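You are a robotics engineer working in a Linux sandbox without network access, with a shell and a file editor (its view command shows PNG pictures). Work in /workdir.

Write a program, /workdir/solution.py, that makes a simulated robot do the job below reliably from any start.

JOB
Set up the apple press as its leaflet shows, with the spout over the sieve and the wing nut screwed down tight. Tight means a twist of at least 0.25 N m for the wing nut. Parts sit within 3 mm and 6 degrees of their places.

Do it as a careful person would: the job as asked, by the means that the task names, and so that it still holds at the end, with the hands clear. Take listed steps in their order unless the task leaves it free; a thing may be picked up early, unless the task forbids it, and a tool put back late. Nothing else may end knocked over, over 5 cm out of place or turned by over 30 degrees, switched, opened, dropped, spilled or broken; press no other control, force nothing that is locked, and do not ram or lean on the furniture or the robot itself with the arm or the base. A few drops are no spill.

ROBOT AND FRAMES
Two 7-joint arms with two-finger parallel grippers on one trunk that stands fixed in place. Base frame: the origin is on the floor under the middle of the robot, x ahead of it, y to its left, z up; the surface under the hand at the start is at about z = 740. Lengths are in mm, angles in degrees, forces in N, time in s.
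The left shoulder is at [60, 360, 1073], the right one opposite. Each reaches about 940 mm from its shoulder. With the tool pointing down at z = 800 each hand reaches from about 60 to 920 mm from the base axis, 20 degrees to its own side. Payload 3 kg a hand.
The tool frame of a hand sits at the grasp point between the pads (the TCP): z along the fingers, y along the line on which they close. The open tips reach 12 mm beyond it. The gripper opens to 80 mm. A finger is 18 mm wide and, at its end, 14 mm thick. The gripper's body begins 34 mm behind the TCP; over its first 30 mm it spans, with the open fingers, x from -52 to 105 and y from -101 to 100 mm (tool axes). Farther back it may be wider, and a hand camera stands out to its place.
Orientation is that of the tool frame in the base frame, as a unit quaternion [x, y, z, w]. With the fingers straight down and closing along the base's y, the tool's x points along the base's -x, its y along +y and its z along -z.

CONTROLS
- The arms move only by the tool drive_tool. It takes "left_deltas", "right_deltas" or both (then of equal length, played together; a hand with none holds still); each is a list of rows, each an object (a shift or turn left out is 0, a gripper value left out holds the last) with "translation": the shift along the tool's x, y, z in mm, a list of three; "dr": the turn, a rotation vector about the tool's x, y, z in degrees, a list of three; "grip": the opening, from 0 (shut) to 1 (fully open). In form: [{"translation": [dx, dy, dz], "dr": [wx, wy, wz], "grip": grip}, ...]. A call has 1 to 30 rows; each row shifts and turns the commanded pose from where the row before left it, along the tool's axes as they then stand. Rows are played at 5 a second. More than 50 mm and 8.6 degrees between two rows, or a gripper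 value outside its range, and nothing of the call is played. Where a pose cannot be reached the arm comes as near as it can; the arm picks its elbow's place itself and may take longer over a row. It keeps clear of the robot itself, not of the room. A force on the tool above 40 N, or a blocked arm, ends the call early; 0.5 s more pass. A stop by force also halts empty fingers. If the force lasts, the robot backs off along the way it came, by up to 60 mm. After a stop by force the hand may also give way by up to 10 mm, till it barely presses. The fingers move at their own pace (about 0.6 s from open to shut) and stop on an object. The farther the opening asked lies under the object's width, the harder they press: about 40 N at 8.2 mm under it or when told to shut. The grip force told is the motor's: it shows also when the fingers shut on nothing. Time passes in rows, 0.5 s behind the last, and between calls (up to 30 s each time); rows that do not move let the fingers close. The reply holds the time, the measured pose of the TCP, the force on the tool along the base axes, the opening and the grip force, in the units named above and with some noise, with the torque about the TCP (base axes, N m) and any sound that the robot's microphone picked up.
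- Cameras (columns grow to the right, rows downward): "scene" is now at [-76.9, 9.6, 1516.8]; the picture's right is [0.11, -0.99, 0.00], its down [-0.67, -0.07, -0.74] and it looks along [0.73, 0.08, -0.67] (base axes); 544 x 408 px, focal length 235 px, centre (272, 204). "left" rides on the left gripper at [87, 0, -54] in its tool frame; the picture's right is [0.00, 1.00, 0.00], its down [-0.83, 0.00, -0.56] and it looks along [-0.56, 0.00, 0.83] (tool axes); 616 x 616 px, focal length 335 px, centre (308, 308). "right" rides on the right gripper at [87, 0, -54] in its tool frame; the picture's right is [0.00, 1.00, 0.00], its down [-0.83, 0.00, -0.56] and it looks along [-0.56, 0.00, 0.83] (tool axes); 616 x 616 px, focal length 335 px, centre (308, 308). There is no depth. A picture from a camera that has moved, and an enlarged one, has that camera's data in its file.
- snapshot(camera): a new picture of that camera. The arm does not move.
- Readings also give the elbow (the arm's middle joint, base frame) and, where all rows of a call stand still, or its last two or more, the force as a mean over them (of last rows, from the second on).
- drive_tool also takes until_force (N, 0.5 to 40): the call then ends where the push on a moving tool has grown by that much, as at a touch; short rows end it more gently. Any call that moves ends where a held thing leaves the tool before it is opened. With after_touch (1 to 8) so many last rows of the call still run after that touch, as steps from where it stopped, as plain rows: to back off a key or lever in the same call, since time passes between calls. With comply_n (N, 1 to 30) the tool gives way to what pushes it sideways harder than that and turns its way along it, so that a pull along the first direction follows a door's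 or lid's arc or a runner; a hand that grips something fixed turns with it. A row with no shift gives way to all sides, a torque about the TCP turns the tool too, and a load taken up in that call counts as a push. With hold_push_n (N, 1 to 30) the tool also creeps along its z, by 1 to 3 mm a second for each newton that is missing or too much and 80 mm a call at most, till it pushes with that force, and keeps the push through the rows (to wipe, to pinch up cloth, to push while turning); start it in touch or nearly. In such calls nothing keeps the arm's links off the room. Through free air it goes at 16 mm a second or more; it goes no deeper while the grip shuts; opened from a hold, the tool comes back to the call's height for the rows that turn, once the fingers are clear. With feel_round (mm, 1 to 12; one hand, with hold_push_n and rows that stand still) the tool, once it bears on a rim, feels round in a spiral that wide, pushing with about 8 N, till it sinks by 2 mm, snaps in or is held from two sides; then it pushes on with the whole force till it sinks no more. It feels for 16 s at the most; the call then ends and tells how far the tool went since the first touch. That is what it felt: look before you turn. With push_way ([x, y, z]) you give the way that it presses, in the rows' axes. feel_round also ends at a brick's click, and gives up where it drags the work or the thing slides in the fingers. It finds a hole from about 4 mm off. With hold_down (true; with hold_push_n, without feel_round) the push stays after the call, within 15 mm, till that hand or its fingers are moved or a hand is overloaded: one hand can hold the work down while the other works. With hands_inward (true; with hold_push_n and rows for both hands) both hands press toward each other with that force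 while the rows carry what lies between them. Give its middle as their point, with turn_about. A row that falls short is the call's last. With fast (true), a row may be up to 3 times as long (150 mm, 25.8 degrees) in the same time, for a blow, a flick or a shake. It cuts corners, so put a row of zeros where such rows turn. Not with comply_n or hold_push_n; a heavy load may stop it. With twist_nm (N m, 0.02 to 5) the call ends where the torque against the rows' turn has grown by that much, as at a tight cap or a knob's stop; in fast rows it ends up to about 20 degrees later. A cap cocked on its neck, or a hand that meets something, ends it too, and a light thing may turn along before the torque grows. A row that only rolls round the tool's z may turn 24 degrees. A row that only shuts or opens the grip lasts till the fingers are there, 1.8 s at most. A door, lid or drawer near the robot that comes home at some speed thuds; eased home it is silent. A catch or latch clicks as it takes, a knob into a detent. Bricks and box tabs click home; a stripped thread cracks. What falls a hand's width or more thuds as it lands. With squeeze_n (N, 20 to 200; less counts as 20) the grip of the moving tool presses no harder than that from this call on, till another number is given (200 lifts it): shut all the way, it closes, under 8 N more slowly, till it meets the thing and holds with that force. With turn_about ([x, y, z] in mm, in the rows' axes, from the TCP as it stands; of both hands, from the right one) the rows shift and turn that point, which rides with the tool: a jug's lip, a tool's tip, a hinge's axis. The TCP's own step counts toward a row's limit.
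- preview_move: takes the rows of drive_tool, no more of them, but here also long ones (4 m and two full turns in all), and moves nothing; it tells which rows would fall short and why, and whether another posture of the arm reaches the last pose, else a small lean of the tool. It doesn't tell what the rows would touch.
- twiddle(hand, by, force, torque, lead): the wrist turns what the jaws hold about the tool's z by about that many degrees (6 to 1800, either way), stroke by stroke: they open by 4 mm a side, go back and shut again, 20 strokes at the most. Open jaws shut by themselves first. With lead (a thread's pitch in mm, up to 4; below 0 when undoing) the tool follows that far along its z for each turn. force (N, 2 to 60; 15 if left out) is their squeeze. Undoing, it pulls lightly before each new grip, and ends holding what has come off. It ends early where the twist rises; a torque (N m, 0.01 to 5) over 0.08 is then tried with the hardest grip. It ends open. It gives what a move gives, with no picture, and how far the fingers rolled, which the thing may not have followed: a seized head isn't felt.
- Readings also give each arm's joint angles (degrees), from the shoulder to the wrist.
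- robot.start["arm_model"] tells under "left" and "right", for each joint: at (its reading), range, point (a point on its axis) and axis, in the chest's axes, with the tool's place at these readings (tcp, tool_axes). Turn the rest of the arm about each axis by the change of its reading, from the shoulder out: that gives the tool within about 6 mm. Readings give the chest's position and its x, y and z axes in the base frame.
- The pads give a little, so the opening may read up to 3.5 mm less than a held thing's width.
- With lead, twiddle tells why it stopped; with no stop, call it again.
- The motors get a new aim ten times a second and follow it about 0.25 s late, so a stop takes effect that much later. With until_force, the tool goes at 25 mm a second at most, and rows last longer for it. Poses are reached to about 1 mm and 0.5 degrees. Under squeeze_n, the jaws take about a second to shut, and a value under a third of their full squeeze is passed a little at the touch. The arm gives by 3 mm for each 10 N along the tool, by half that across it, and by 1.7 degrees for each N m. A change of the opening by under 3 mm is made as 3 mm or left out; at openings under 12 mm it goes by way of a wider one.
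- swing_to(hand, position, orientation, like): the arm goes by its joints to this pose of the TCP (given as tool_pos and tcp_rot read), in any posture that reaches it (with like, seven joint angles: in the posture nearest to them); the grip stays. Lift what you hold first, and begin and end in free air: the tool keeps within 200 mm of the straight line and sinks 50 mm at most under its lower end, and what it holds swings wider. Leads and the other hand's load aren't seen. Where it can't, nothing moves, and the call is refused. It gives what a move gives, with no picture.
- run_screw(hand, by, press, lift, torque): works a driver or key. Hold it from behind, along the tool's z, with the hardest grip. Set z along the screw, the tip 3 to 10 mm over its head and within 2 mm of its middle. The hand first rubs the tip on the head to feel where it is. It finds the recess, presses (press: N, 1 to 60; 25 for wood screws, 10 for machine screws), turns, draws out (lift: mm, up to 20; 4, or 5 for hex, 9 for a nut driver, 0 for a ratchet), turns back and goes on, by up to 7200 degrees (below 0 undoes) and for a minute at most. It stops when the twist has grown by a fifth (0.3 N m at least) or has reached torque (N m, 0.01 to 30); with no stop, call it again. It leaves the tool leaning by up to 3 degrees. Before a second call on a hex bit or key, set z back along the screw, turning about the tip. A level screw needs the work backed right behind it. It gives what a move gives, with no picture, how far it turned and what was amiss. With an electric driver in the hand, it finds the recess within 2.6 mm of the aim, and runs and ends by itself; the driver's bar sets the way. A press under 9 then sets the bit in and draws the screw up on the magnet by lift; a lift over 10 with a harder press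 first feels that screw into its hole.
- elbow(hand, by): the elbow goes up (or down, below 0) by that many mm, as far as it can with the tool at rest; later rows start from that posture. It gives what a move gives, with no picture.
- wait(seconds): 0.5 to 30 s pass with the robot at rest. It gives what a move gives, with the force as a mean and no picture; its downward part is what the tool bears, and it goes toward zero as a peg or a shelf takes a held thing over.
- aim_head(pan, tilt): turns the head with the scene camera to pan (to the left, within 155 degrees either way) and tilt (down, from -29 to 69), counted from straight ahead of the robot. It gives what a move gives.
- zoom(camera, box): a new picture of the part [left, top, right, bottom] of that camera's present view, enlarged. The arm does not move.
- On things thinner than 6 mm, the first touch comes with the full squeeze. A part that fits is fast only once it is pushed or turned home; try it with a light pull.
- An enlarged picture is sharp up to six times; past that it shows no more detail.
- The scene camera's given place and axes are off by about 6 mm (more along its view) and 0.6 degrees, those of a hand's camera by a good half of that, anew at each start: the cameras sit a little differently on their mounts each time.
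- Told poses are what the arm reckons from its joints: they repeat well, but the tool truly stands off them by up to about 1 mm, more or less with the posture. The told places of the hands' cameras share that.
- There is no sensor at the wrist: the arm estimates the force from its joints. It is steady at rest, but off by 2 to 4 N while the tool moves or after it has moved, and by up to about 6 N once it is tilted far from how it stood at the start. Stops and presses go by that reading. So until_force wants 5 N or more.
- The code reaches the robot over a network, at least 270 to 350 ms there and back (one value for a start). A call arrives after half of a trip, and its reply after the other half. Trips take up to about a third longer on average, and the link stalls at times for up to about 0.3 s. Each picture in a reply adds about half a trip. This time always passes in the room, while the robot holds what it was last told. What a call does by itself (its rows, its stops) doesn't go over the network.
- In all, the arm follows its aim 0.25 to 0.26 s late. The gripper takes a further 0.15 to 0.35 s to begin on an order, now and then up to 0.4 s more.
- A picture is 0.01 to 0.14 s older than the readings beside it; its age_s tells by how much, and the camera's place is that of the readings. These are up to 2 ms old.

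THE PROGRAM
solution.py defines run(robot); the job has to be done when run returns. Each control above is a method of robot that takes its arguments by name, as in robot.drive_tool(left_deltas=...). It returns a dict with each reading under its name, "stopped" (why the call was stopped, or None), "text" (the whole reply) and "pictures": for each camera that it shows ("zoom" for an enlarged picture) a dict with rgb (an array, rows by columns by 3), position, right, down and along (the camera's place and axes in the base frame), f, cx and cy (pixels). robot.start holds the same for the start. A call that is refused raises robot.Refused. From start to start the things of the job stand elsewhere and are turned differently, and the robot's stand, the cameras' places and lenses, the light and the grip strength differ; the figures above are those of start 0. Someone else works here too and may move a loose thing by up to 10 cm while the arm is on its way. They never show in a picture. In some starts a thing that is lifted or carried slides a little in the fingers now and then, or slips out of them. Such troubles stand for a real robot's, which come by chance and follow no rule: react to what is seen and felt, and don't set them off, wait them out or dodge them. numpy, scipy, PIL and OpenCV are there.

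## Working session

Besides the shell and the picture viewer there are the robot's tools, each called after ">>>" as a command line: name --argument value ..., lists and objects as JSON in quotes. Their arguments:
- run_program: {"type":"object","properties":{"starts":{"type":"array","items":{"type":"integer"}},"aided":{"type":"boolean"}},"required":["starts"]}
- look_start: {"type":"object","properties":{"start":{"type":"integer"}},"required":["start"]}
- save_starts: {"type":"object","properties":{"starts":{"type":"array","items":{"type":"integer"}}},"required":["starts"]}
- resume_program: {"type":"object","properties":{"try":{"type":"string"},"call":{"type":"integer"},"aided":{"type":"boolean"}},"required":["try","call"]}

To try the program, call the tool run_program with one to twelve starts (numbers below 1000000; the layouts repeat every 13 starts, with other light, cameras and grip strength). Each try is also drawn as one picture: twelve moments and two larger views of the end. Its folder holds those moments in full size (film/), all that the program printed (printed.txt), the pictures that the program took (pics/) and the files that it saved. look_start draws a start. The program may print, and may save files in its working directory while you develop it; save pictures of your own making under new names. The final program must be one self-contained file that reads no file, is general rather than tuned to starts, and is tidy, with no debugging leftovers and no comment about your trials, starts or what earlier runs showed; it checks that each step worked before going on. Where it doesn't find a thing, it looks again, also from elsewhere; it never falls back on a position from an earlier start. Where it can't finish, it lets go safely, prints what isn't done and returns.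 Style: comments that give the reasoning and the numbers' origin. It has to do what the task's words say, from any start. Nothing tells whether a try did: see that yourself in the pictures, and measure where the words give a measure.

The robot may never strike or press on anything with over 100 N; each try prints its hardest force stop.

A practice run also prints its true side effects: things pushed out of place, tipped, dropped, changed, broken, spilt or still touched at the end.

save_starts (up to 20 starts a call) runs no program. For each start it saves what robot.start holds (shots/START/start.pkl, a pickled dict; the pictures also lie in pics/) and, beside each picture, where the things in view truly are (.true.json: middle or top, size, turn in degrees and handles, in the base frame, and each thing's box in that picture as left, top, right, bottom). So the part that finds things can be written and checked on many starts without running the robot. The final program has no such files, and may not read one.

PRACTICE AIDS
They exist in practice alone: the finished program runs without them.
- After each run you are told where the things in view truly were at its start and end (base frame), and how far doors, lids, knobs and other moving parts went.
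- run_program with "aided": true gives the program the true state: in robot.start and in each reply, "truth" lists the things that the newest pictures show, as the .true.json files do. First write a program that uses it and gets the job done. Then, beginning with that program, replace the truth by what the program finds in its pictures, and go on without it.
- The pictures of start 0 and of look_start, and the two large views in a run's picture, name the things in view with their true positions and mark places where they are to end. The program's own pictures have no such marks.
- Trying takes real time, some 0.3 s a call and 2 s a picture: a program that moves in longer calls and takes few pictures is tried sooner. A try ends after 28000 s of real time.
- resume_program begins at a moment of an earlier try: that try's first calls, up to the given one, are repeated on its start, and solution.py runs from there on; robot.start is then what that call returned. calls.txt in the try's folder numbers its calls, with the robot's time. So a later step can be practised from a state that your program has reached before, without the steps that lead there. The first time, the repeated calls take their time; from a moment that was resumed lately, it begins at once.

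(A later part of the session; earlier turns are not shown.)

View /workdir/runs/075_start1033/film.png

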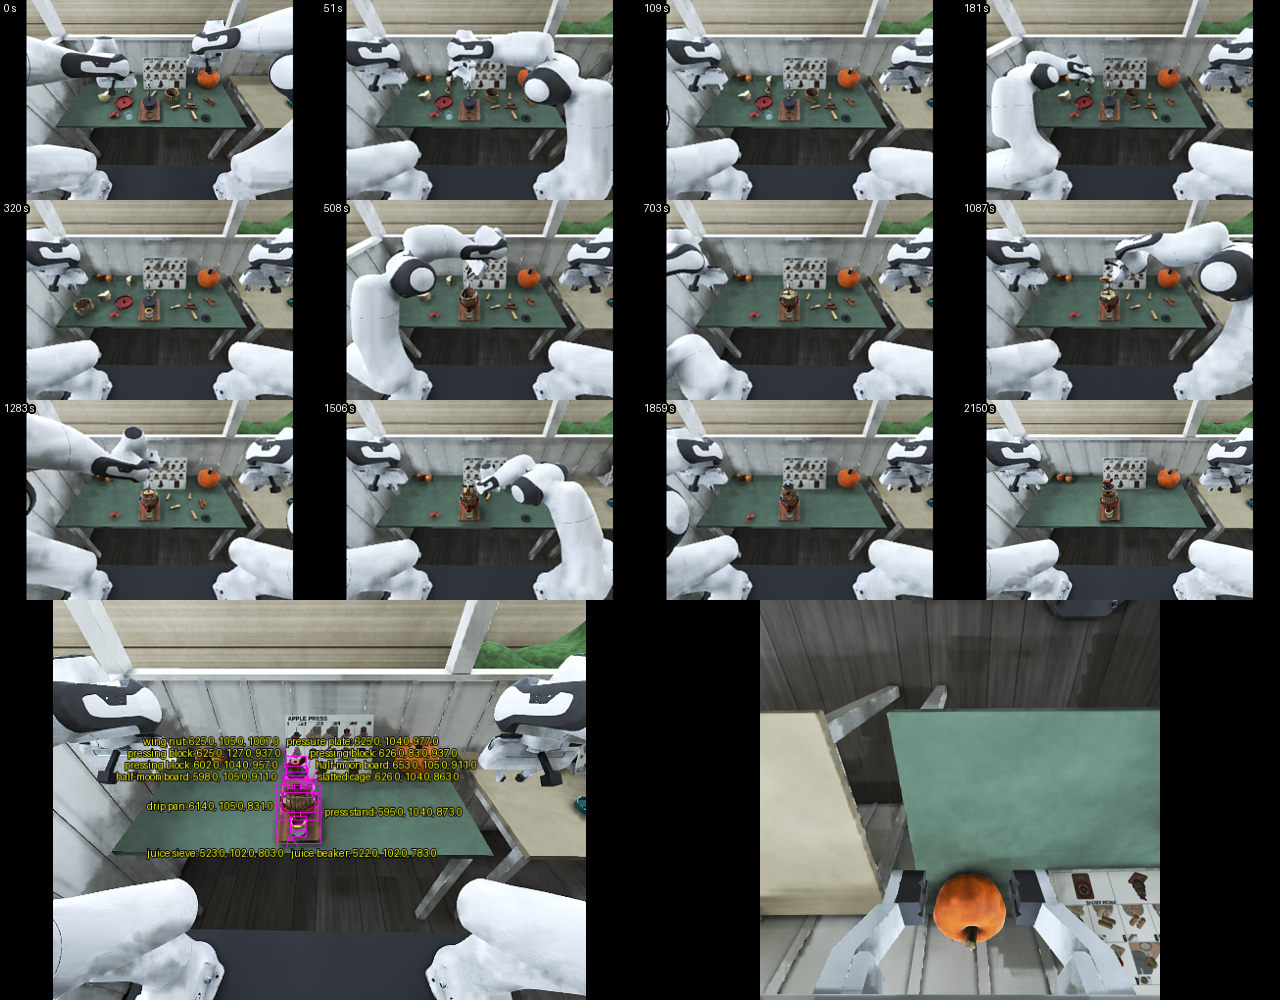

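```bash
cd /workdir && sed -n 1,112p src/b_shapes.py && sed -n 1,150p src/f_plan.py
```

```text
# ======================================================================================
# The things.  All sizes were measured in enlarged pictures of the hand cameras.
# Each part's origin is on its bottom, on the line where the spindle will be.
# ======================================================================================
TABLE_Z = 740.0
TIP_Z = 266.0  # the spindle's tip above the table
STITCH = 135 / 11.5  # degrees from one zigzag of a bag's seam to the next
RING_X = -102.8  # the beaker's ring; the stand's x axis runs from it to the spindle


def stand_shape():
    s = Shape().solid(rectangle(-150, 90, -85, 85), 0, 18).solid(arc(45), 18, 73).solid(arc(57.75), 73.2, 80)
    s.solid(arc(6, count=8), 80, TIP_Z).rod(6, 100, 190, step=5)
    for p, q, normal in (((-134, -83), (74, -83), -EY), ((-134, 83), (74, 83), EY),
                         ((-148, -69), (-148, 69), -EX), ((88, -69), (88, 69), EX)):
        s.line((*p, 16), (*q, 16), EZ, normal, 2, step=6).line((*p, 5.6), (*q, 5.6), -EZ, normal, 2, step=9)
    s.circle(57.75, 80, step=4).circle(57.75, 73.2, up=-1, step=6)
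    ring = dict(T=shift(RING_X), step=5)
    s.circle(28.75, 23.2, out=-1, **ring).circle(32, 23.2, **ring)
    return s.circle(32, 18, up=-1, **ring).circle(28.75, 18, up=-1, out=-1, **ring)


def beaker_shape():
    s = Shape().tube(25.7, 28, 0, 50).solid(arc(26), 0, 3.5).circle(28, 50).circle(25.7, 50, out=-1).circle(28, 3.5, step=5)
    s.rod(28, 4, 46, step=8)
    s.solids = []  # glass hides nothing
    return s


def sieve_shape():
    s = Shape().tube(21, 29, 17.5, 27).solid(arc(23.5), 0, 17.5).rod(23.5, 2, 12)
    return s.circle(29, 25.8).circle(29, 17.5, up=-1).circle(21, 24.7, out=-1).circle(23.5, 0, up=-1, step=5)


def pan_shape():
    """The spout points along x."""
    s = Shape().tube(73.5, 76.7, 0, 20.8, 9, 351, 20).solid(arc(75), 0, 3.2).solid(arc(9, count=12), 0, 22.4)
    wall = dict(start=12, end=348, step=5)
    s.circle(76.9, 20.5, rounding=1.5, **wall).circle(73.4, 20.8, out=-1, **wall)
    s.circle(76.6, 0, up=-1, rounding=1.2, **wall).circle(73.4, 3.1, up=-1, out=-1, **wall)
    s.circle(9.2, 22.5, rounding=1.2).circle(6.2, 22.4, out=-1, step=2).circle(9.2, 3.1, up=-1, step=2).rod(9.2, 5, 21, step=4)
    s.solid(rectangle(74, 98.5, -12, 12), 0, 3.2).line((98, -12, 0.3), (98, 12, 0.3), -EZ, EX, step=1.5)
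    for sign in (1, -1):
        s.solid(rectangle(74, 98.5, sign * 10.5 - 1.5, sign * 10.5 + 1.5), 0, 21)
        for y, outward in ((sign * 12, sign * EY), (sign * 9, -sign * EY)):
            s.line((77, y, 21), (98.5, y, 21), EZ, outward, step=2).line((98.5, y, 3), (98.5, y, 21), EX, outward, step=2)
        s.line((77, sign * 12, 0.6), (98.5, sign * 12, 0.6), -EZ, sign * EY)
    lug = np.array([(64.3, 3), (73.5, 3), (73.5, 13), (67.3, 13), (64.3, 6.5)])
    for angle in (45, 135, 225, 315):  # the lugs that centre the cage
        s.slab(lug, -4, 4, 0, turn(angle * EZ) @ turn(90 * EX), step=2)
    return s


def cage_shape():
    s = Shape()
    for angle in range(0, 360, 18):
        s.slab(rectangle(55, 62, -7.7, 7.7), 0, 80, 1.0, turn(angle * EZ), bottom=False, step=4)
    # The slats' upright edges lie too close together to tell apart; their tops and the hoops remain.
    s.edges = s.edges[np.abs(s.edges[:, 5]) < 0.5]
    for z in (8.5, 19, 60.5, 72):
        radial = np.c_[arc(1.0, count=50), np.zeros(50)]
        s.edge(63.4 * radial + z * EZ, np.cross(EZ, radial), radial, radial)
    return s


def bag_shape():
    """Half a round, bulging along y.  The cloth has lumps of a millimetre, so the exact place comes from
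    the red zigzag seam on top."""
    s = Shape().tube(13, 52.5, 0, 72, 2, 178, 8).rod(52.3, 5, 67, 4, 9, 171)
    s.solids = Shape().tube(15, 49.5, 3, 69, 6, 174, 6).solids
    for z, up in ((72, 1), (0, -1)):
        s.circle(52.2, z, up, 1, 5, 12, 168, step=4).circle(12, z, up, -1, 5, 50, 130, step=2)
        for sign in (1, -1):
            s.line((sign * 17, 7, z - 5 * up), (sign * 46, 7, z - 5 * up), up * EZ, -EY, 5, step=4)
    for sign in (1, -1):
        s.line((sign * 46.7, 6.7, 5), (sign * 46.7, 6.7, 67), sign * EX, -EY, 5, step=4)
    seam = np.c_[arc(1.0, 22.5, 157.5, 24) * np.tile([[34], [30]], (12, 1)), np.full(24, 72)]
    for p, q in zip(seam, seam[1:]):
        s.line(p, q, EZ, EZ, step=1.5, drawn=True)
    return s


def board_shape():
    """Half a round, bulging along y, with a batten on top."""
    s = Shape().tube(7.5, 53.8, 0, 14, 1, 179, 8).slab(rectangle(-34, 34, 21.2, 37.3), 10, 32, 1.8, bottom=False)
    s.circle(53.8, 13.7, start=5, end=175).circle(53.8, 0, up=-1, start=5, end=175, step=5)
    s.circle(7.1, 13.7, out=-1, start=20, end=160, step=2)
    for sign in (1, -1):
        s.line((sign * 9, 0.9, 13.7), (sign * 53, 0.9, 13.7), EZ, -EY).line((sign * 9, 1.2, 0), (sign * 53, 1.2, 0), -EZ, -EY)
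    return s


def block_shape():
    return Shape().slab(rectangle(-42, 42, -10, 10), 0, 20, 1.35, step=2.5)


def plate_shape():
    s = Shape().solid(arc(38), 0, 5).solid(arc(15, count=16), 0, 18.5).solid(arc(13.5, count=16), 0, 20)
    s.circle(38, 5).circle(36, 7, step=6).circle(38, 0, up=-1).circle(15.8, 18.9, step=2)
    return s.circle(6.6, 20, out=-1, step=1.5)


def nut_shape():
    """The wings spread along x."""
    s = Shape().solid(arc(15, count=16), 0, 30).circle(14.7, 0, up=-1, step=2).circle(13.8, 29.8, step=2).rod(15, 0, 7)
    wing = np.array([(14, 6.9), (40, 16), (40, 40), (26.2, 40), (14, 29.1)])
    for angle in (0, 180):
        s.slab(wing, -3.6, 3.6, 1.0, turn(angle * EZ) @ turn(90 * EX), step=2.5)
    s.edges = s.edges[(norm(s.edges[:, :2]) > 16.5) | (s.edges[:, 12] != 1.0)]  # the wings' roots are in the hub
    return s


# ======================================================================================
# Grasps, the leaflet's steps, and the choice of hand, grasp and route.
# ======================================================================================
# `pose` is the tool's in the part's frame, `gap` the air beside each open finger.  The hand comes straight down,
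# but for the last `back`, which it goes along its fingers.  With no width, the shut fingers are on the part or `beside` it.
Grasp = namedtuple("Grasp", "pose width gap cost back beside", defaults=[0.0, False])


def backed(T, back, lift=0.0):
    return raised(T @ shift(z=-back), lift)


def pinch(x, y, tips, angle, lean, width, cost=0.0, gap=5.0, floor=3.0):
    """A grasp from above with the pads' middle over (x, y) and the fingertips at the height `tips`, but their
    corners not under `floor`.  The camera is toward `angle`, and the hand leans away from it."""
    T = turn((angle - 180) * EZ) @ turn(lean * EY) @ DOWN
    tips = max(tips, floor + 8.75 * abs(T[2, 0]))  # a finger is 17.5 wide and reaches 12 beyond the TCP
    T[:3, 3] = x - 3 * T[0, 2], y - 3 * T[1, 2], tips - 12 * T[2, 2]
    return Grasp(T, width, gap, cost + (lean / 60) ** 2)


def opening_for(grasp):
    return min(grasp.width + 2 * grasp.gap, FULL_OPENING)


def grasps_of(kind):
    """The ways to hold a part.  Beside the spindle only some leave room for the gripper's body (202 long, 38 thick):
    the planner finds out which.  Costly ones hold less well and serve to bring a part within reach."""
    leans, both = (-40, -30, -15, 0, 15, 25, 35, 45), (0, 180)
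    if kind is BEAKER:
        return [pinch(0, 0, 35, 0, lean, 56) for lean in leans]
    if kind is SIEVE:  # by the collar, above the beaker's rim
        return [pinch(0, 0, 19.5, 0, lean, 58) for lean in leans]
    if kind is PLATE:
        return [pinch(0, 0, 0, 0, lean, 30, floor=9) for lean in leans]
    if kind is CAGE:  # by the wall; the body has to lean past the spindle and still clear the rim
        return [pinch(58.8, side * -2, 69, side * 90, lean, 8, gap=7) for side in (1, -1) for lean in (42, 48)]
    if kind is PAN:  # by the rim between the lugs; by the spout, its weight may turn it between the pads
        return [pinch(*arc(75.3, at, at, 1)[0], 0, at + side, lean, 3.3, gap=6, floor=6)
                for at in (70, 90, 110, 160, 180, 200, 250, 270, 290) for side in (90, -90) for lean in (0, 25, 40, 47)]
    if kind is BAG:  # from the flat side to the round one, or else by a tip, with one finger in the notch
        return ([pinch(x, 25.7, 0, angle, lean, 48, 0.01 * abs(x), floor=58)
                 for x in (-27, -23, 23, 27) for angle in both for lean in leans] +
                [pinch(x, y, 54, side * 90, side * lean, 41.5, 3.0, gap=3.9)
                 for x in (-31.7, 31.7) for side in (1, -1) for lean, y in ((15, -5), (28, -5.5), (42, -6))])
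    if kind is BOARD:  # by the batten, across or end to end
        return ([pinch(x, 29.25, 0, angle, lean, 16, 0.01 * abs(x), floor=16.5)
                 for x in (-24, 0, 24) for angle in both for lean in leans] +
                [pinch(0, 29.25, 0, angle, lean, 68, 0.2, floor=16.5) for angle in (90, -90) for lean in leans])
    if kind is BLOCK:
        return [pinch(x, 0, 0, 0, lean, 20, 0.01 * abs(x), gap=4.5) for x in (-32, -26, 0, 26, 32) for lean in leans]
    # The nut lies on its side.  A wing is taken from its sloping lower edge to the corner opposite (19.4 degrees
    # off the axis), which leaves the hole free.
    lying = [pinch(side * 30.7, 7.15, 6.5, angle + side * 19.4, lean, 27) for side in (1, -1) for angle in both for lean in leans]
    return [grasp._replace(pose=inv(NUT.rest) @ grasp.pose) for grasp in lying]


def spare_grasps_of(kind):
    """Grasps from all sides, for a part that has fallen over."""
    def all_round(point, axis, width, gap=4.0):
        across = EX if axis[2] else np.cross(axis, EZ)
        closing = pose_of([across, axis, np.cross(across, axis)], point)
        return [Grasp(closing @ turn(angle * EY) @ turn(roll * EZ) @ shift(z=-3), width, gap, 1.0, 45.0)
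                for angle in range(0, 360, 15) for roll in ((0, 180) if kind.period else (0,))]

    lines = {
        BEAKER.name: [((0, 0, z), EY, 56) for z in (15, 25, 35)],
        SIEVE.name: [((0, 0, 22), EY, 58), ((0, 0, 3), EY, 47)],
        PAN.name: [((89, 0, z), EY, 24) for z in (7, 15)] + [((x, y, 14), axis, 3.3, 6.0) for x, y, axis in
                                                             ((0, 75.3, EY), (0, -75.3, EY), (-75.3, 0, EX))],
        CAGE.name: [((58.8, 0, z), EX, 8) for z in (6, 74)],
        BAG.name: [((x, 25.7, z), EY, 48) for x in (-25, 25) for z in (14, 36, 58)] +
                  [((0, y, 36), EZ, 72) for y in (22, 38)],
        BOARD.name: [((x, 25, 7), EY, 48) for x in (-25, 25)] + [((x, y, 7), EZ, 14) for x, y in ((-44, 10), (0, 48), (44, 10))] +
                    [((x, 29.25, 25), EY, 16) for x in (-24, 24)] + [((0, y, 25.7), EX, 68) for y in (21, 37.5)],
        BLOCK.name: [((x, 0, 10), axis, 20) for x in (0, 32) for axis in (EY, EZ)],
        PLATE.name: [((0, 0, 2.5), EY, 76, 2.0), ((0, 0, 14), EY, 30), ((28, 0, 3), EZ, 6)],
        NUT.name: [((0, 0, z), EY, 30) for z in (12, 22)] + [((x, 0, 27), EY, 7.2) for x in (-31, 31)] +
                  [((0, 0, -2), turn(rocked * EZ)[:3, 0], 30) for rocked in (-17, 0, 17)] + [((0, 0, 15), EZ, 30)],
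    }
    return [grasp for line in lines[kind.name] for grasp in all_round(*line)]


def presses_at(tops, pose):
    """The shut fingers just over these points, to shove a part at this pose where no grasp fits."""
    leans = [(0, 0), *itertools.product((20, 32, 44), (0, -30, 30, -60, 60, 180)), (20, 90), (20, -90), (32, 150), (32, -150)]
    presses = []
    for top, angle, (lean, roll) in itertools.product(tops, range(0, 360, 15), leans):
        T = turn(angle * EZ) @ turn(lean * EY) @ DOWN @ turn(roll * EZ)
        lowest = np.r_[-np.sign(T[2, :2].round(6)) * (8.75, 14), 12]  # the fingertips' face, edge or corner that touches
        T[:3, 3] = top + 2 * EZ - apply(T, lowest)
        presses.append(Grasp(inv(pose) @ T, 0, 0, (lean / 60) ** 2 + abs(roll) / 60))
    return presses


# The leaflet's steps, part by part.  `place` is in the stand's frame; the heights add up from the parts' sizes.  `entry`
# is how far above its place a part is still clear of what it has to go into, `over` of everything.  A bag ends 8 below
# the cage's rim, where no finger fits, and so slides the last `drop` by itself.  The nut slips 9 onto the spindle
# before its thread takes.
Step = namedtuple("Step", "kind place entry over drop")
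STEPS = (
    Step(BEAKER, shift(RING_X, 0, 18), 11, 70, 0),
    Step(SIEVE, shift(RING_X, 0, 49.7), 23, 55, 0),
    Step(PAN, flat_pose(0, 0, 80, 180), 192, 215, 0),
    Step(CAGE, shift(z=83.3), 25, 212, 0),
    *(Step(BAG, flat_pose(0, 0, 83.3, yaw), 86, 212, 25) for yaw in (90, -90)),
    *(Step(BOARD, flat_pose(0, 0, 155.2, yaw), 20, 140, 0) for yaw in (90, -90)),
    *(Step(BLOCK, shift(0, y, 187.2), 8, 108, 0) for y in (23, -23)),
    *(Step(BLOCK, flat_pose(x, 0, 207.2, 90), 8, 88, 0) for x in (23, -23)),
    Step(PLATE, shift(z=227.2), 44, 68, 0),
    Step(NUT, shift(z=257), 15, 39, 0),
)
LOOK_HEIGHT = 90.0  # from so far above its grasp, the hand's camera has a whole part in view
HOVER = 45.0  # from so far above the table, a carried part is lowered by touch
BACK_OFF = 50.0  # a hand that points sideways leaves a part backward, by so much


class Thing:
    def __init__(self, kind, pose=None):
        self.kind, self.pose = kind, pose

    @property
    def points(self):
        return apply(self.pose, self.kind.shape.skin)

    @property
    def middle(self):
        return apply(self.pose, self.kind.shape.middle)

    @property
    def fallen(self):
        return slant(self.kind, self.pose) > FALLEN


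def over_table(T, boxes):
    """How high each of these boxes, in the frame T, is above the table."""
    return (boxes * T[2, :3]).min(1).sum(1) + T[2, 3] - TABLE_Z


class Room:
    """What is in the way, as points, and the cells of the table top."""

    def __init__(self, points, top=None):
        self.points, self.tree, self.top = points, cKDTree(points), top

    @cached_property
    def edge_map(self):
        inside = ndimage.distance_transform_edt(np.pad(self.top, 1))[1:-1, 1:-1]
        return CELL * (inside - ndimage.distance_transform_edt(~self.top))
```

```bash
cd /workdir && ls dev; sed -n 75,210p src/e_arm.py; cat dev/x_log.py | head -90
```

```text
bagcal.py
build.py
cal.pkl
common.py
crop.py
dims_fing.py
dims_parts.py
dims_stand.py
dims_stand2.py
dry.py
edges.py
endcheck.py
endchk.py
fit0.py
keep
kin.py
kinfall.py
kinwedge.py
lg.py
lib0.py
mk.sh
mont.py
off.py
p.py
pv.py
showfind.py
slides.py
t.py
t_bag.py
t_bagstat.py
t_bagstat2.py
t_blk.py
t_blk2.py
t_clutter.py
t_col.py
t_det.py
t_end.py
t_end2.py
t_far.py
t_find.py
t_grip.py
t_loc.py
t_nut.py
t_panchk.py
t_panchk2.py
t_panhand.py
t_pantruth.py
t_panyaw.py
t_plan.py
t_ref.py
t_ref2.py
t_ref3.py
t_sag.py
t_scr.py
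t_st.py
t_stand.py
t_still.py
t_tries.py
t_tru.py
t_twist.py
t_wide.py
t_zig.py
trace.py
why.py
x_drop.py
x_log.py
x_nut.py
x_one.py
x_pan.py
x_run.py
x_stand.py
x_survey.py
x_t.py
        middle = (self.low[6] + self.high[6]) / 2
        q[:, 6] = wrap(q[:, 6] - middle) + middle
        room = np.minimum(q - self.low, self.high - q)
        room[:, 3] = np.minimum(room[:, 3], q[:, 3] - 27)  # at 27 degrees the elbow is straight
        strain = (np.maximum(0, 1 - room / 40) ** 2).sum(1) * 2 + (q[:, 4] / 120) ** 2 + ((q[:, 6] - middle) / 400) ** 2
        return q, np.where((short < 1.5) & (room.min(1) > 6) & (room[:, 6] > 12), strain, np.inf)


class Trouble(Exception):
    """Something is not as planned: look again and plan anew."""


class Link:
    """The robot, with its latest readings."""

    def __init__(self, robot):
        self.robot = robot
        self.readings = dict(robot.start)

    def call(self, control, **arguments):
        try:
            reply = getattr(self.robot, control)(**arguments)
        except self.robot.Refused as refusal:
            raise Trouble(f"the robot refused {control}: {refusal}") from refusal
        self.readings.update(reply)
        return reply


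class Arm:
    def __init__(self, link, side):
        self.link, self.side = link, side
        self.sign = 1 if side == "left" else -1
        start = link.robot.start
        self.chain = Chain(start["arm_model"][side], pose_of(start["chest axes"], start["chest position"]))
        self.shoulder = self.chain.points[0]
        self.home = shift(430, self.sign * 490, 1110) @ DOWN  # above all things, and out of the other arm's way
        self.margin = ARM_MARGIN
        self.mount, self.offset = CAMERA, np.zeros(3)  # the camera on the hand; its told place against the tool's
        self.stand = None  # the stand's pose as this arm reckons it
        self.held = self.grasp = self.grip = None  # the thing in the hand, how it was taken, its pose in the tool's frame

    def reading(self, name):
        return np.array(self.link.readings[f"{self.side}_{name}"], float)

    @property
    def pose(self):
        return pose_of(Rotation.from_quat(self.reading("tcp_rot")).as_matrix().T, self.reading("tool_pos"))

    @property
    def opening(self):
        return float(self.reading("opening"))

    @property
    def holding(self):
        """Whether the thing is still between the fingers.  The pads give by up to 3.5 mm."""
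        return self.opening > max(self.grasp.width - 6, 0.8)

    @property
    def free_roll(self):
        """How far the last joint lets the hand turn clockwise and back, with 14 degrees to spare."""
        q7 = self.reading("joint angles")[6]
        room = self.chain.high[6] - q7 - 14, q7 - self.chain.low[6] - 14
        return room if self.chain.axes[6] @ self.chain.tool[:3, 2] > 0 else room[::-1]

    def spheres(self, q):
        """The arm from the gripper's neck to the elbow as balls: their middles for each posture, and their radii.
        The forearm's bar and the wrist's lobe stand out toward the robot's middle."""
        points, axes, tool = self.chain.forward(q)
        neck = [(0, 0, -150), (0, 0, -200), (0, 0, -245), (55, 0, -125), (-55, 0, -125)]
        wrist, back, inward = points[:, 4], self.sign * axes[:, 4], -self.sign * axes[:, 5]
        forearm = [(0, 0), (0, 75), (60, 85), (120, 80), (170, 10), (240, 0), (310, 0)]
        middles = [tool[:, :3, :3] @ p + tool[:, :3, 3] for p in neck]
        middles += [wrist + a * back + b * inward for a, b in forearm] + [points[:, 3]]
        return np.stack(middles, 1), np.array([48, 48, 48, 28, 28, 60, 58, 42, 42, 62, 62, 62, 78])

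    def drive(self, poses, speed=45.0, spin=8.0, opening=None, rest=0, **options):
        """Goes through the poses, by at most speed mm and spin degrees a row, then stands still for rest rows.
        Returns why the robot stopped early, or None."""
        rows, last = [], self.pose
        for goal in poses:
            start, step = last, difference(goal, last)
            count = int(max(1, np.ceil(norm(step[:3]) / speed), np.ceil(norm(step[3:]) / spin)))
            for k in range(1, count + 1):
                here = nudged(start, step * k / count)
                delta, last = inv(last) @ here, here
                rows.append({"translation": delta[:3, 3].tolist(), "dr": rotvec_of(delta).tolist()})
        return self.play(rows, opening, rest, **options)

    def creep_to(self, goal):
        """Friction may leave the arm 1.5 mm short of a near goal.  It is then sent on, aiming beyond by half of that."""
        short = np.zeros(3)
        for _ in range(3):
            self.drive([shift(*short / 2) @ goal], speed=2, rest=2)
            short = (goal - self.pose)[:3, 3] * (1, 1, 0)
            if norm(short) < 0.8:
                return

    @property
    def drift(self):
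        """Wide turns of the hand let the shoulder drift from the posture that the plans reckon with: by so many degrees."""
        return np.abs(self.reading("joint angles") - self.planned_posture())[:3].max()

    def planned_posture(self):
        return self.chain.postures(self.pose[None])[0][0]

    def raise_elbow(self):
        sunk = self.chain.forward(self.planned_posture()[None])[0][0, 3, 2] - self.reading("elbow")[2]
        if sunk > 15:
            self.link.call("elbow", hand=self.side, by=float(sunk))

    def regain_posture(self):
        """The hand may stray by 200 mm meanwhile, so this is done at home alone."""
        try:
            self.link.call("swing_to", hand=self.side, position=self.reading("tool_pos").tolist(),
                           orientation=self.reading("tcp_rot").tolist(), like=self.planned_posture().tolist())
        except Trouble:
            self.raise_elbow()

    def roll(self, angle, spin=24.0, **options):
        """Turns the hand about its own z: clockwise, seen from above."""
        count = int(abs(angle) / spin) + 1
        return self.play([{"dr": [0.0, 0.0, angle / count]} for _ in range(count)], **options)

    def play(self, rows, opening=None, rest=0, **options):
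        rows = rows + [{"translation": [0.0, 0.0, 0.0]} for _ in range(rest)]
        if opening is not None:
            rows[0]["grip"] = float(np.clip(opening / FULL_OPENING, 0, 1))
        for first in range(0, len(rows), 30):  # a call takes 30 rows
            stopped = self.link.call("drive_tool", **{f"{self.side}_deltas": rows[first:first + 30]}, **options)["stopped"]
            if self.held and not self.holding:
                raise Trouble(f"a {self.held.kind.name} slipped out of the fingers")
            if stopped:
                return stopped
        return None


import re,pickle,time,os,traceback
np.set_printoptions(precision=2,suppress=True,linewidth=200)
LOG=open('log.txt','w'); NCALL=[0]; JOB=[None]; TRUTH=[None]; os.makedirs('fits',exist_ok=True)
def log(*a): print(*a,file=LOG,flush=True)
_call=Link.call
def call(self,control,**k):
    r=_call(self,control,**k); NCALL[0]+=1
    side='left' if ('left_deltas' in k or 'left' in (k.get('camera'),k.get('hand'))) else 'right'
    for p in r.get('pictures',{}).values(): p['_n']=NCALL[0]
    if r.get('truth') and control in('snapshot','zoom'): TRUTH[0]=r['truth']; pickle.dump(r['truth'],open(f'fits/{NCALL[0]:04d}_truth.pkl','wb'))
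    if control in('snapshot','zoom'): log(f"{NCALL[0]:4d} {control} {side} {k.get('box','')}"); return r
    o={a:b for a,b in k.items() if not a.endswith('deltas')}; R=self.readings
    log(f"{NCALL[0]:4d} t={R['clock']:.0f} {control[:5]} {side[0]} n={len(k.get(side+'_deltas',[]))} {o or ''} p={R[side+'_tool_pos']} F={R[side+'_wrist_force']} M={R[side+'_ft_torque']} o={R[side+'_opening']} g={R[side+'_grasp_force']} q7={R[side+'_joint angles'][6]} q={R[side+'_joint angles'][:3]}",'STOP '+r['stopped'][:70] if r.get('stopped') else '',['sound '+l for l in r['text'].split('\n') if re.search('sound|thud|heard|click|crack',l)] or '')
    return r
Link.call=call
ALLK={k.name:k for k in (STAND,)+PARTS}
_fit=fit
def fit(shape,T,views,spread,others=(),frame=None,**k):
    X,share=_fit(shape,T,views,spread,others,frame,**k)
    name=[n for n,kk in ALLK.items() if kk.shape is shape]; name=name[0].split()[-1] if name else 'x'
    if len(views)==1:
        F=SAME if frame is None else frame; d=difference(X,T); d=np.r_[d[:3]@F[:3,:3],d[3:]@F[:3,:3]]
        log(f"     fit {name} share={share:.2f} d={d} at={X[:3,3]} yaw={yaw_of(X):.1f} tilt={tilt_of(X):.1f}")
        v=views[0]; im=np.clip(v.rgb-25,0,255).astype(np.uint8).copy()
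        P,n,w,dr=outline(shape,X,v,others)
        for p,ww in zip(v.project(P),w): cv2.circle(im,tuple((p*16).astype(int)),12,(0,255,255) if ww>0.41 else (255,0,255),-1,cv2.LINE_AA,4)
        tag=f'fits/{NCALL[0]:04d}_{name}'; tag+='b' if os.path.exists(tag+'.jpg') else ''
        if NCALL[0]>43:
            cv2.imwrite(tag+'.jpg',im[::-1,::-1,::-1])
            pickle.dump(dict(pose=v.pose,f=v.f,centre=v.centre,free=np.packbits(v.free),X=X,T=T,frame=frame,share=share,others=[([n for n,kk in ALLK.items() if kk.shape is sh][0],P) for sh,P in others],pic=getattr(v,'pic',None)),open(tag+'.pkl','wb'))
    return X,share
def save_state(job):
    st=dict(things=[(t.kind.name,t.pose) for t in job.things],built=[job.things.index(t) for t in job.built],move=job.move and (job.arms.index(job.move.arm),job.things.index(job.move.thing)),top=job.top,clutter=job.clutter,
        arms=[(a.mount,a.offset,a.stand,job.things.index(a.held) if a.held else None,a.grasp and tuple(a.grasp),a.grip) for a in job.arms],
        start=job.link.robot.start if False else START[0],readings={k:v for k,v in job.link.readings.items() if k not in('pictures','truth')},n=NCALL[0])
    pickle.dump(st,open(f'state_{NCALL[0]}.pkl','wb')); log('STATE',NCALL[0])
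START=[None]
class Shim:
    def __init__(s,robot,start): s._r=robot; s.start=start
    def __getattr__(s,n): return getattr(s._r,n)
def load_state(robot,path):
    st=pickle.load(open(path,'rb')); START[0]=st['start']; NCALL[0]=st['n']
    job=Job(Shim(robot,st['start'])); job.link.readings.update(st['readings']); job.link.readings.update({k:v for k,v in robot.start.items() if k!='pictures'})
    job.things=[Thing(ALLK[n],T) for n,T in st['things']]; job.built=[job.things[k] for k in st['built']]
    if st['move']: job.move=Move(0,job.arms[st['move'][0]],job.things[st['move'][1]],None,None,None)
    job.stand=job.things[0]; job.top,job.clutter=st['top'],st['clutter']
    for a,(m,o,s,h,g,gr) in zip(job.arms,st['arms']):
        a.mount,a.offset,a.stand,a.grip=m,o,s,gr; a.held=None if h is None else job.things[h]; a.grasp=g and Grasp(*g)
    return job
def wrap_method(name,before=None):
    f=getattr(Job,name)
    def g(self,*a,**k):
        if START[0] is None:
            START[0]=dict(self.link.robot.start); START[0]['pictures']={c:{**p,'rgb':np.zeros(p['rgb'].shape[:2]+(0,),np.uint8)} for c,p in START[0]['pictures'].items()}
        if before: before(self,*a,**k)
        try: return f(self,*a,**k)
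        except Trouble as e:
            if not hasattr(e,'seen'): e.seen=1; log('TROUBLE',name,e)
            raise
    setattr(Job,name,g)
def gidx(m):
    for L in (ALL_GRASPS,PRESSES):
        for i,g in enumerate(L.get(m.thing.kind.name,())):
            if g is m.grasp: return i
def lm(tag): return lambda s,m,*a,**k: log(f"== {tag} {m.thing.kind.name} {m.arm.side} g{gidx(m)} cost={m.cost:.1f} from {m.source[:3,3]} yaw {yaw_of(m.source):.0f} to {m.goal[:3,3]} yaw {yaw_of(m.goal):.0f} cpu={time.process_time():.0f}")
wrap_method('advance',lambda s,*a: save_state(s))
wrap_method('take',lm('take')); wrap_method('drag',lm('drag'))
wrap_method('insert',lambda s,arm,goal,*a: log('== put',goal[:3,3],round(yaw_of(goal),1)))
wrap_method('survey'); wrap_method('search',lambda s,t,*a: log('== search',t.kind.name))
_calibrate=calibrate
def calibrate(*a):
    r=_calibrate(*a); log('calib',difference(r[0],CAMERA),r[1][:3,3],yaw_of(r[1]),r[2]); return r

_drive=Arm.drive
def drive(self,poses,*a,**k):
    r=_drive(self,poses,*a,**k)
    if len(poses) and not r: log('     err',difference(self.pose,poses[-1]).round(1))
    return r
Arm.drive=drive

NPIC={}
_vi=View.__init__
def vi(self,picture,*a,**k):
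    _vi(self,picture,*a,**k); self.pic=picture.get('_n'); self.raw=picture['rgb']
View.__init__=vi
wrap_method('screw',lambda s: (save_state(s),log('== screw')))
wrap_method('recover',lambda s: (save_state(s),log('== recover'))); wrap_method('inspect',lambda s: log('== inspect')); wrap_method('lay_down',lambda s,*a: log('== lay_down'))

_inp=Job.in_place
def in_place(self,arm,pose,step):
```

```bash
cd /workdir && cat dev/t_end.py | head -30; cat dev/mont.py; cat dev/x_run.py; ls runs/075_start1033/pics/*.png | sed 's/.*\///;s/.png//' | sed -n '60,125p' | tr '\n' ' '; echo; ls runs/075_start1026/pics/*.png | sed 's/.*\///;s/.png//' | sed -n '60,225p' | tr '\n' ' '
```

```text
from common import *
PL={'beaker':[(0,-102.8)],'sieve':[(0,-102.8)],'pan':[(0,-10.5)],'cage':[(0,0)],'bag':[(0,27.2),(0,-27.2)],'board':[(0,27.3),(0,-27.3)],'block':[(0,23),(0,-23),(23,0),(-23,0)],'plate':[(0,0)],'nut':[(0,0)]}
for pat in sys.argv[1:]:
  for run in sorted(glob.glob(f'/workdir/runs/{pat}*')):
    fs=sorted(glob.glob(run+'/fits/*_truth.pkl')); seen={}
    for f in fs[-12:]:
        tr=pickle.load(open(f,'rb'))
        for t in tr:
            n=NAMES.get(t['name'])
            if n=='stand': st=t
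    S=flat_pose(*st['centre'],st['yaw'])@shift(0,30); out={}
    for f in fs[-3:]:
        for t in pickle.load(open(f,'rb')):
            n=NAMES.get(t['name'])
            if n in PL:
                p=apply(inv(S),t['centre'])[:2]; k=np.argmin(norm(np.array(PL[n])-p)); d=p-PL[n][k]
                out[n+str(k)]=(norm(d),wrap(t['yaw']-st['yaw'],90) if n in('pan','bag','board','block') else 0)
    w=sorted(out,key=lambda k:-out[k][0])[:3]; y=max(out,key=lambda k:abs(out[k][1]))
    print(run[14:],len(out),*[f'{k} {out[k][0]:.1f}' for k in w],'| yaw',y,out[y][1])
import sys
from PIL import Image, ImageDraw
def mont(files,out,cols=3,size=None,rot=0):
    ims=[Image.open(f).convert('RGB').rotate(rot) for f in files]
    if size: ims=[i.resize((size,int(size*i.height/i.width)),Image.LANCZOS) for i in ims]
    w=max(i.width for i in ims);h=max(i.height for i in ims)
    W=Image.new('RGB',(w*min(cols,len(ims)),h*((len(ims)+cols-1)//cols)))
    for k,i in enumerate(ims):
        ImageDraw.Draw(i).text((3,3),files[k].split('/')[-1],fill=(255,255,0))
        W.paste(i,(w*(k%cols),h*(k//cols)))
    W.save(out)
if __name__=='__main__':
    cols,size,rot=map(int,sys.argv[1:4])
    mont(sys.argv[4:],'/tmp/m.png',cols,size or None,rot)
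RESUME=None
_run=run
def run(robot):
    try:
        if RESUME:
            job=load_state(robot,RESUME); job.assemble(); job.withdraw()
        else: _run(robot)
    except Exception:
        log(traceback.format_exc()); print(traceback.format_exc()[-300:])
    log('== end cpu',round(time.process_time()))
220_left 224_zoom 227_zoom 230_zoom 234_zoom 239_left 243_left 247_left 248_left 250_left 256_left 259_zoom 262_zoom 265_zoom 270_zoom 273_left 283_zoom 286_zoom 289_zoom 293_zoom 297_left 310_zoom 313_zoom 316_zoom 321_zoom 326_right 339_zoom 343_zoom 346_zoom 350_zoom 354_right 362_right 364_right 366_right 368_right 372_zoom 375_zoom 378_zoom 381_zoom 386_left 388_left 390_left 392_left 396_right 398_right 400_right 402_right 408_zoom 411_zoom 414_zoom 418_zoom 422_right 426_right 430_right 431_right 433_right 438_right 440_right 444_right 446_right 451_right 456_right 460_right 464_right 466_right 468_right 
212_zoom 215_zoom 218_zoom 223_right 227_right 232_right 233_right 235_right 241_right 245_left 249_left 254_left 255_left 257_left 262_left 268_zoom 271_zoom 274_zoom 277_zoom 283_left 287_left 290_left 291_left 293_left 299_left 303_zoom 306_zoom 309_zoom 313_zoom 315_right 327_zoom 330_zoom 333_zoom 336_zoom 339_right 349_zoom 352_zoom 355_zoom 358_zoom 360_right 373_zoom 376_zoom 380_zoom 383_zoom 387_right 391_right 395_right 396_right 399_right 404_right 408_right 412_right 416_right 419_right 421_right 423_right 427_zoom 430_zoom 433_zoom 436_zoom 440_left 442_left 444_left 446_left 449_right 451_right 453_right 455_right 458_zoom 461_zoom 465_zoom 468_zoom 472_right 476_right 480_right 481_right 483_right 488_right 493_right 497_right 500_right 501_right 503_right 508_right 513_right 517_right 521_right 522_right 524_right 529_right 532_right 537_right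 540_right 541_right 543_right 548_right 551_right 555_right 558_right 559_right 561_right 567_right 569_right 573_right 577_right 578_right 580_right 585_right 588_left 592_left 597_left 598_left 600_left 605_left 608_left 614_left 620_left 626_left 633_left 639_left 645_left 651_left 657_left 664_left 670_left 676_left 682_left 689_left 
```

```bash
cd /workdir/runs/075_start1033/pics && python3 /workdir/dev/mont.py 4 380 180 234_zoom.png 247_left.png 250_left.png 256_left.png 270_zoom.png 273_left.png 293_zoom.png 297_left.png 321_zoom.png 326_right.png 350_zoom.png 339_zoom.png; sed -n '236,352p' ../calls.txt | awk '{printf "%s:%s ", $1, $4}'
```

```text
236:drive_tool 237:drive_tool 238:drive_tool 239:drive_tool 240:swing_to 241:drive_tool 242:wait 243:zoom 244:drive_tool 245:wait 246:zoom 247:drive_tool 248:wait 249:zoom 250:drive_tool 251:drive_tool 252:wait 253:zoom 254:drive_tool 255:drive_tool 256:snapshot 257:drive_tool 258:drive_tool 259:drive_tool 260:drive_tool 261:drive_tool 262:drive_tool 263:drive_tool 264:drive_tool 265:drive_tool 266:drive_tool 267:wait 268:zoom 269:drive_tool 270:wait 271:zoom 272:drive_tool 273:wait 274:zoom 275:drive_tool 276:drive_tool 277:elbow 278:wait 279:zoom 280:drive_tool 281:swing_to 282:drive_tool 283:snapshot 284:drive_tool 285:drive_tool 286:drive_tool 287:drive_tool 288:drive_tool 289:drive_tool 290:drive_tool 291:drive_tool 292:drive_tool 293:drive_tool 294:drive_tool 295:wait 296:zoom 297:drive_tool 298:wait 299:zoom 300:drive_tool 301:wait 302:zoom 303:drive_tool 304:drive_tool 305:wait 306:zoom 307:drive_tool 308:swing_to 309:drive_tool 310:snapshot 311:drive_tool 312:drive_tool 313:drive_tool 314:drive_tool 315:drive_tool 316:drive_tool 317:snapshot 318:drive_tool 319:snapshot 320:drive_tool 321:snapshot 322:drive_tool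 323:snapshot 324:drive_tool 325:drive_tool 326:wait 327:zoom 328:drive_tool 329:wait 330:zoom 331:drive_tool 332:wait 333:zoom 334:drive_tool 335:wait 336:zoom 337:drive_tool 338:swing_to 339:drive_tool 340:snapshot 341:drive_tool 342:snapshot 343:drive_tool 344:snapshot 345:drive_tool 346:snapshot 347:drive_tool 348:swing_to 349:drive_tool 350:snapshot 351:drive_tool 352:snapshot 
```

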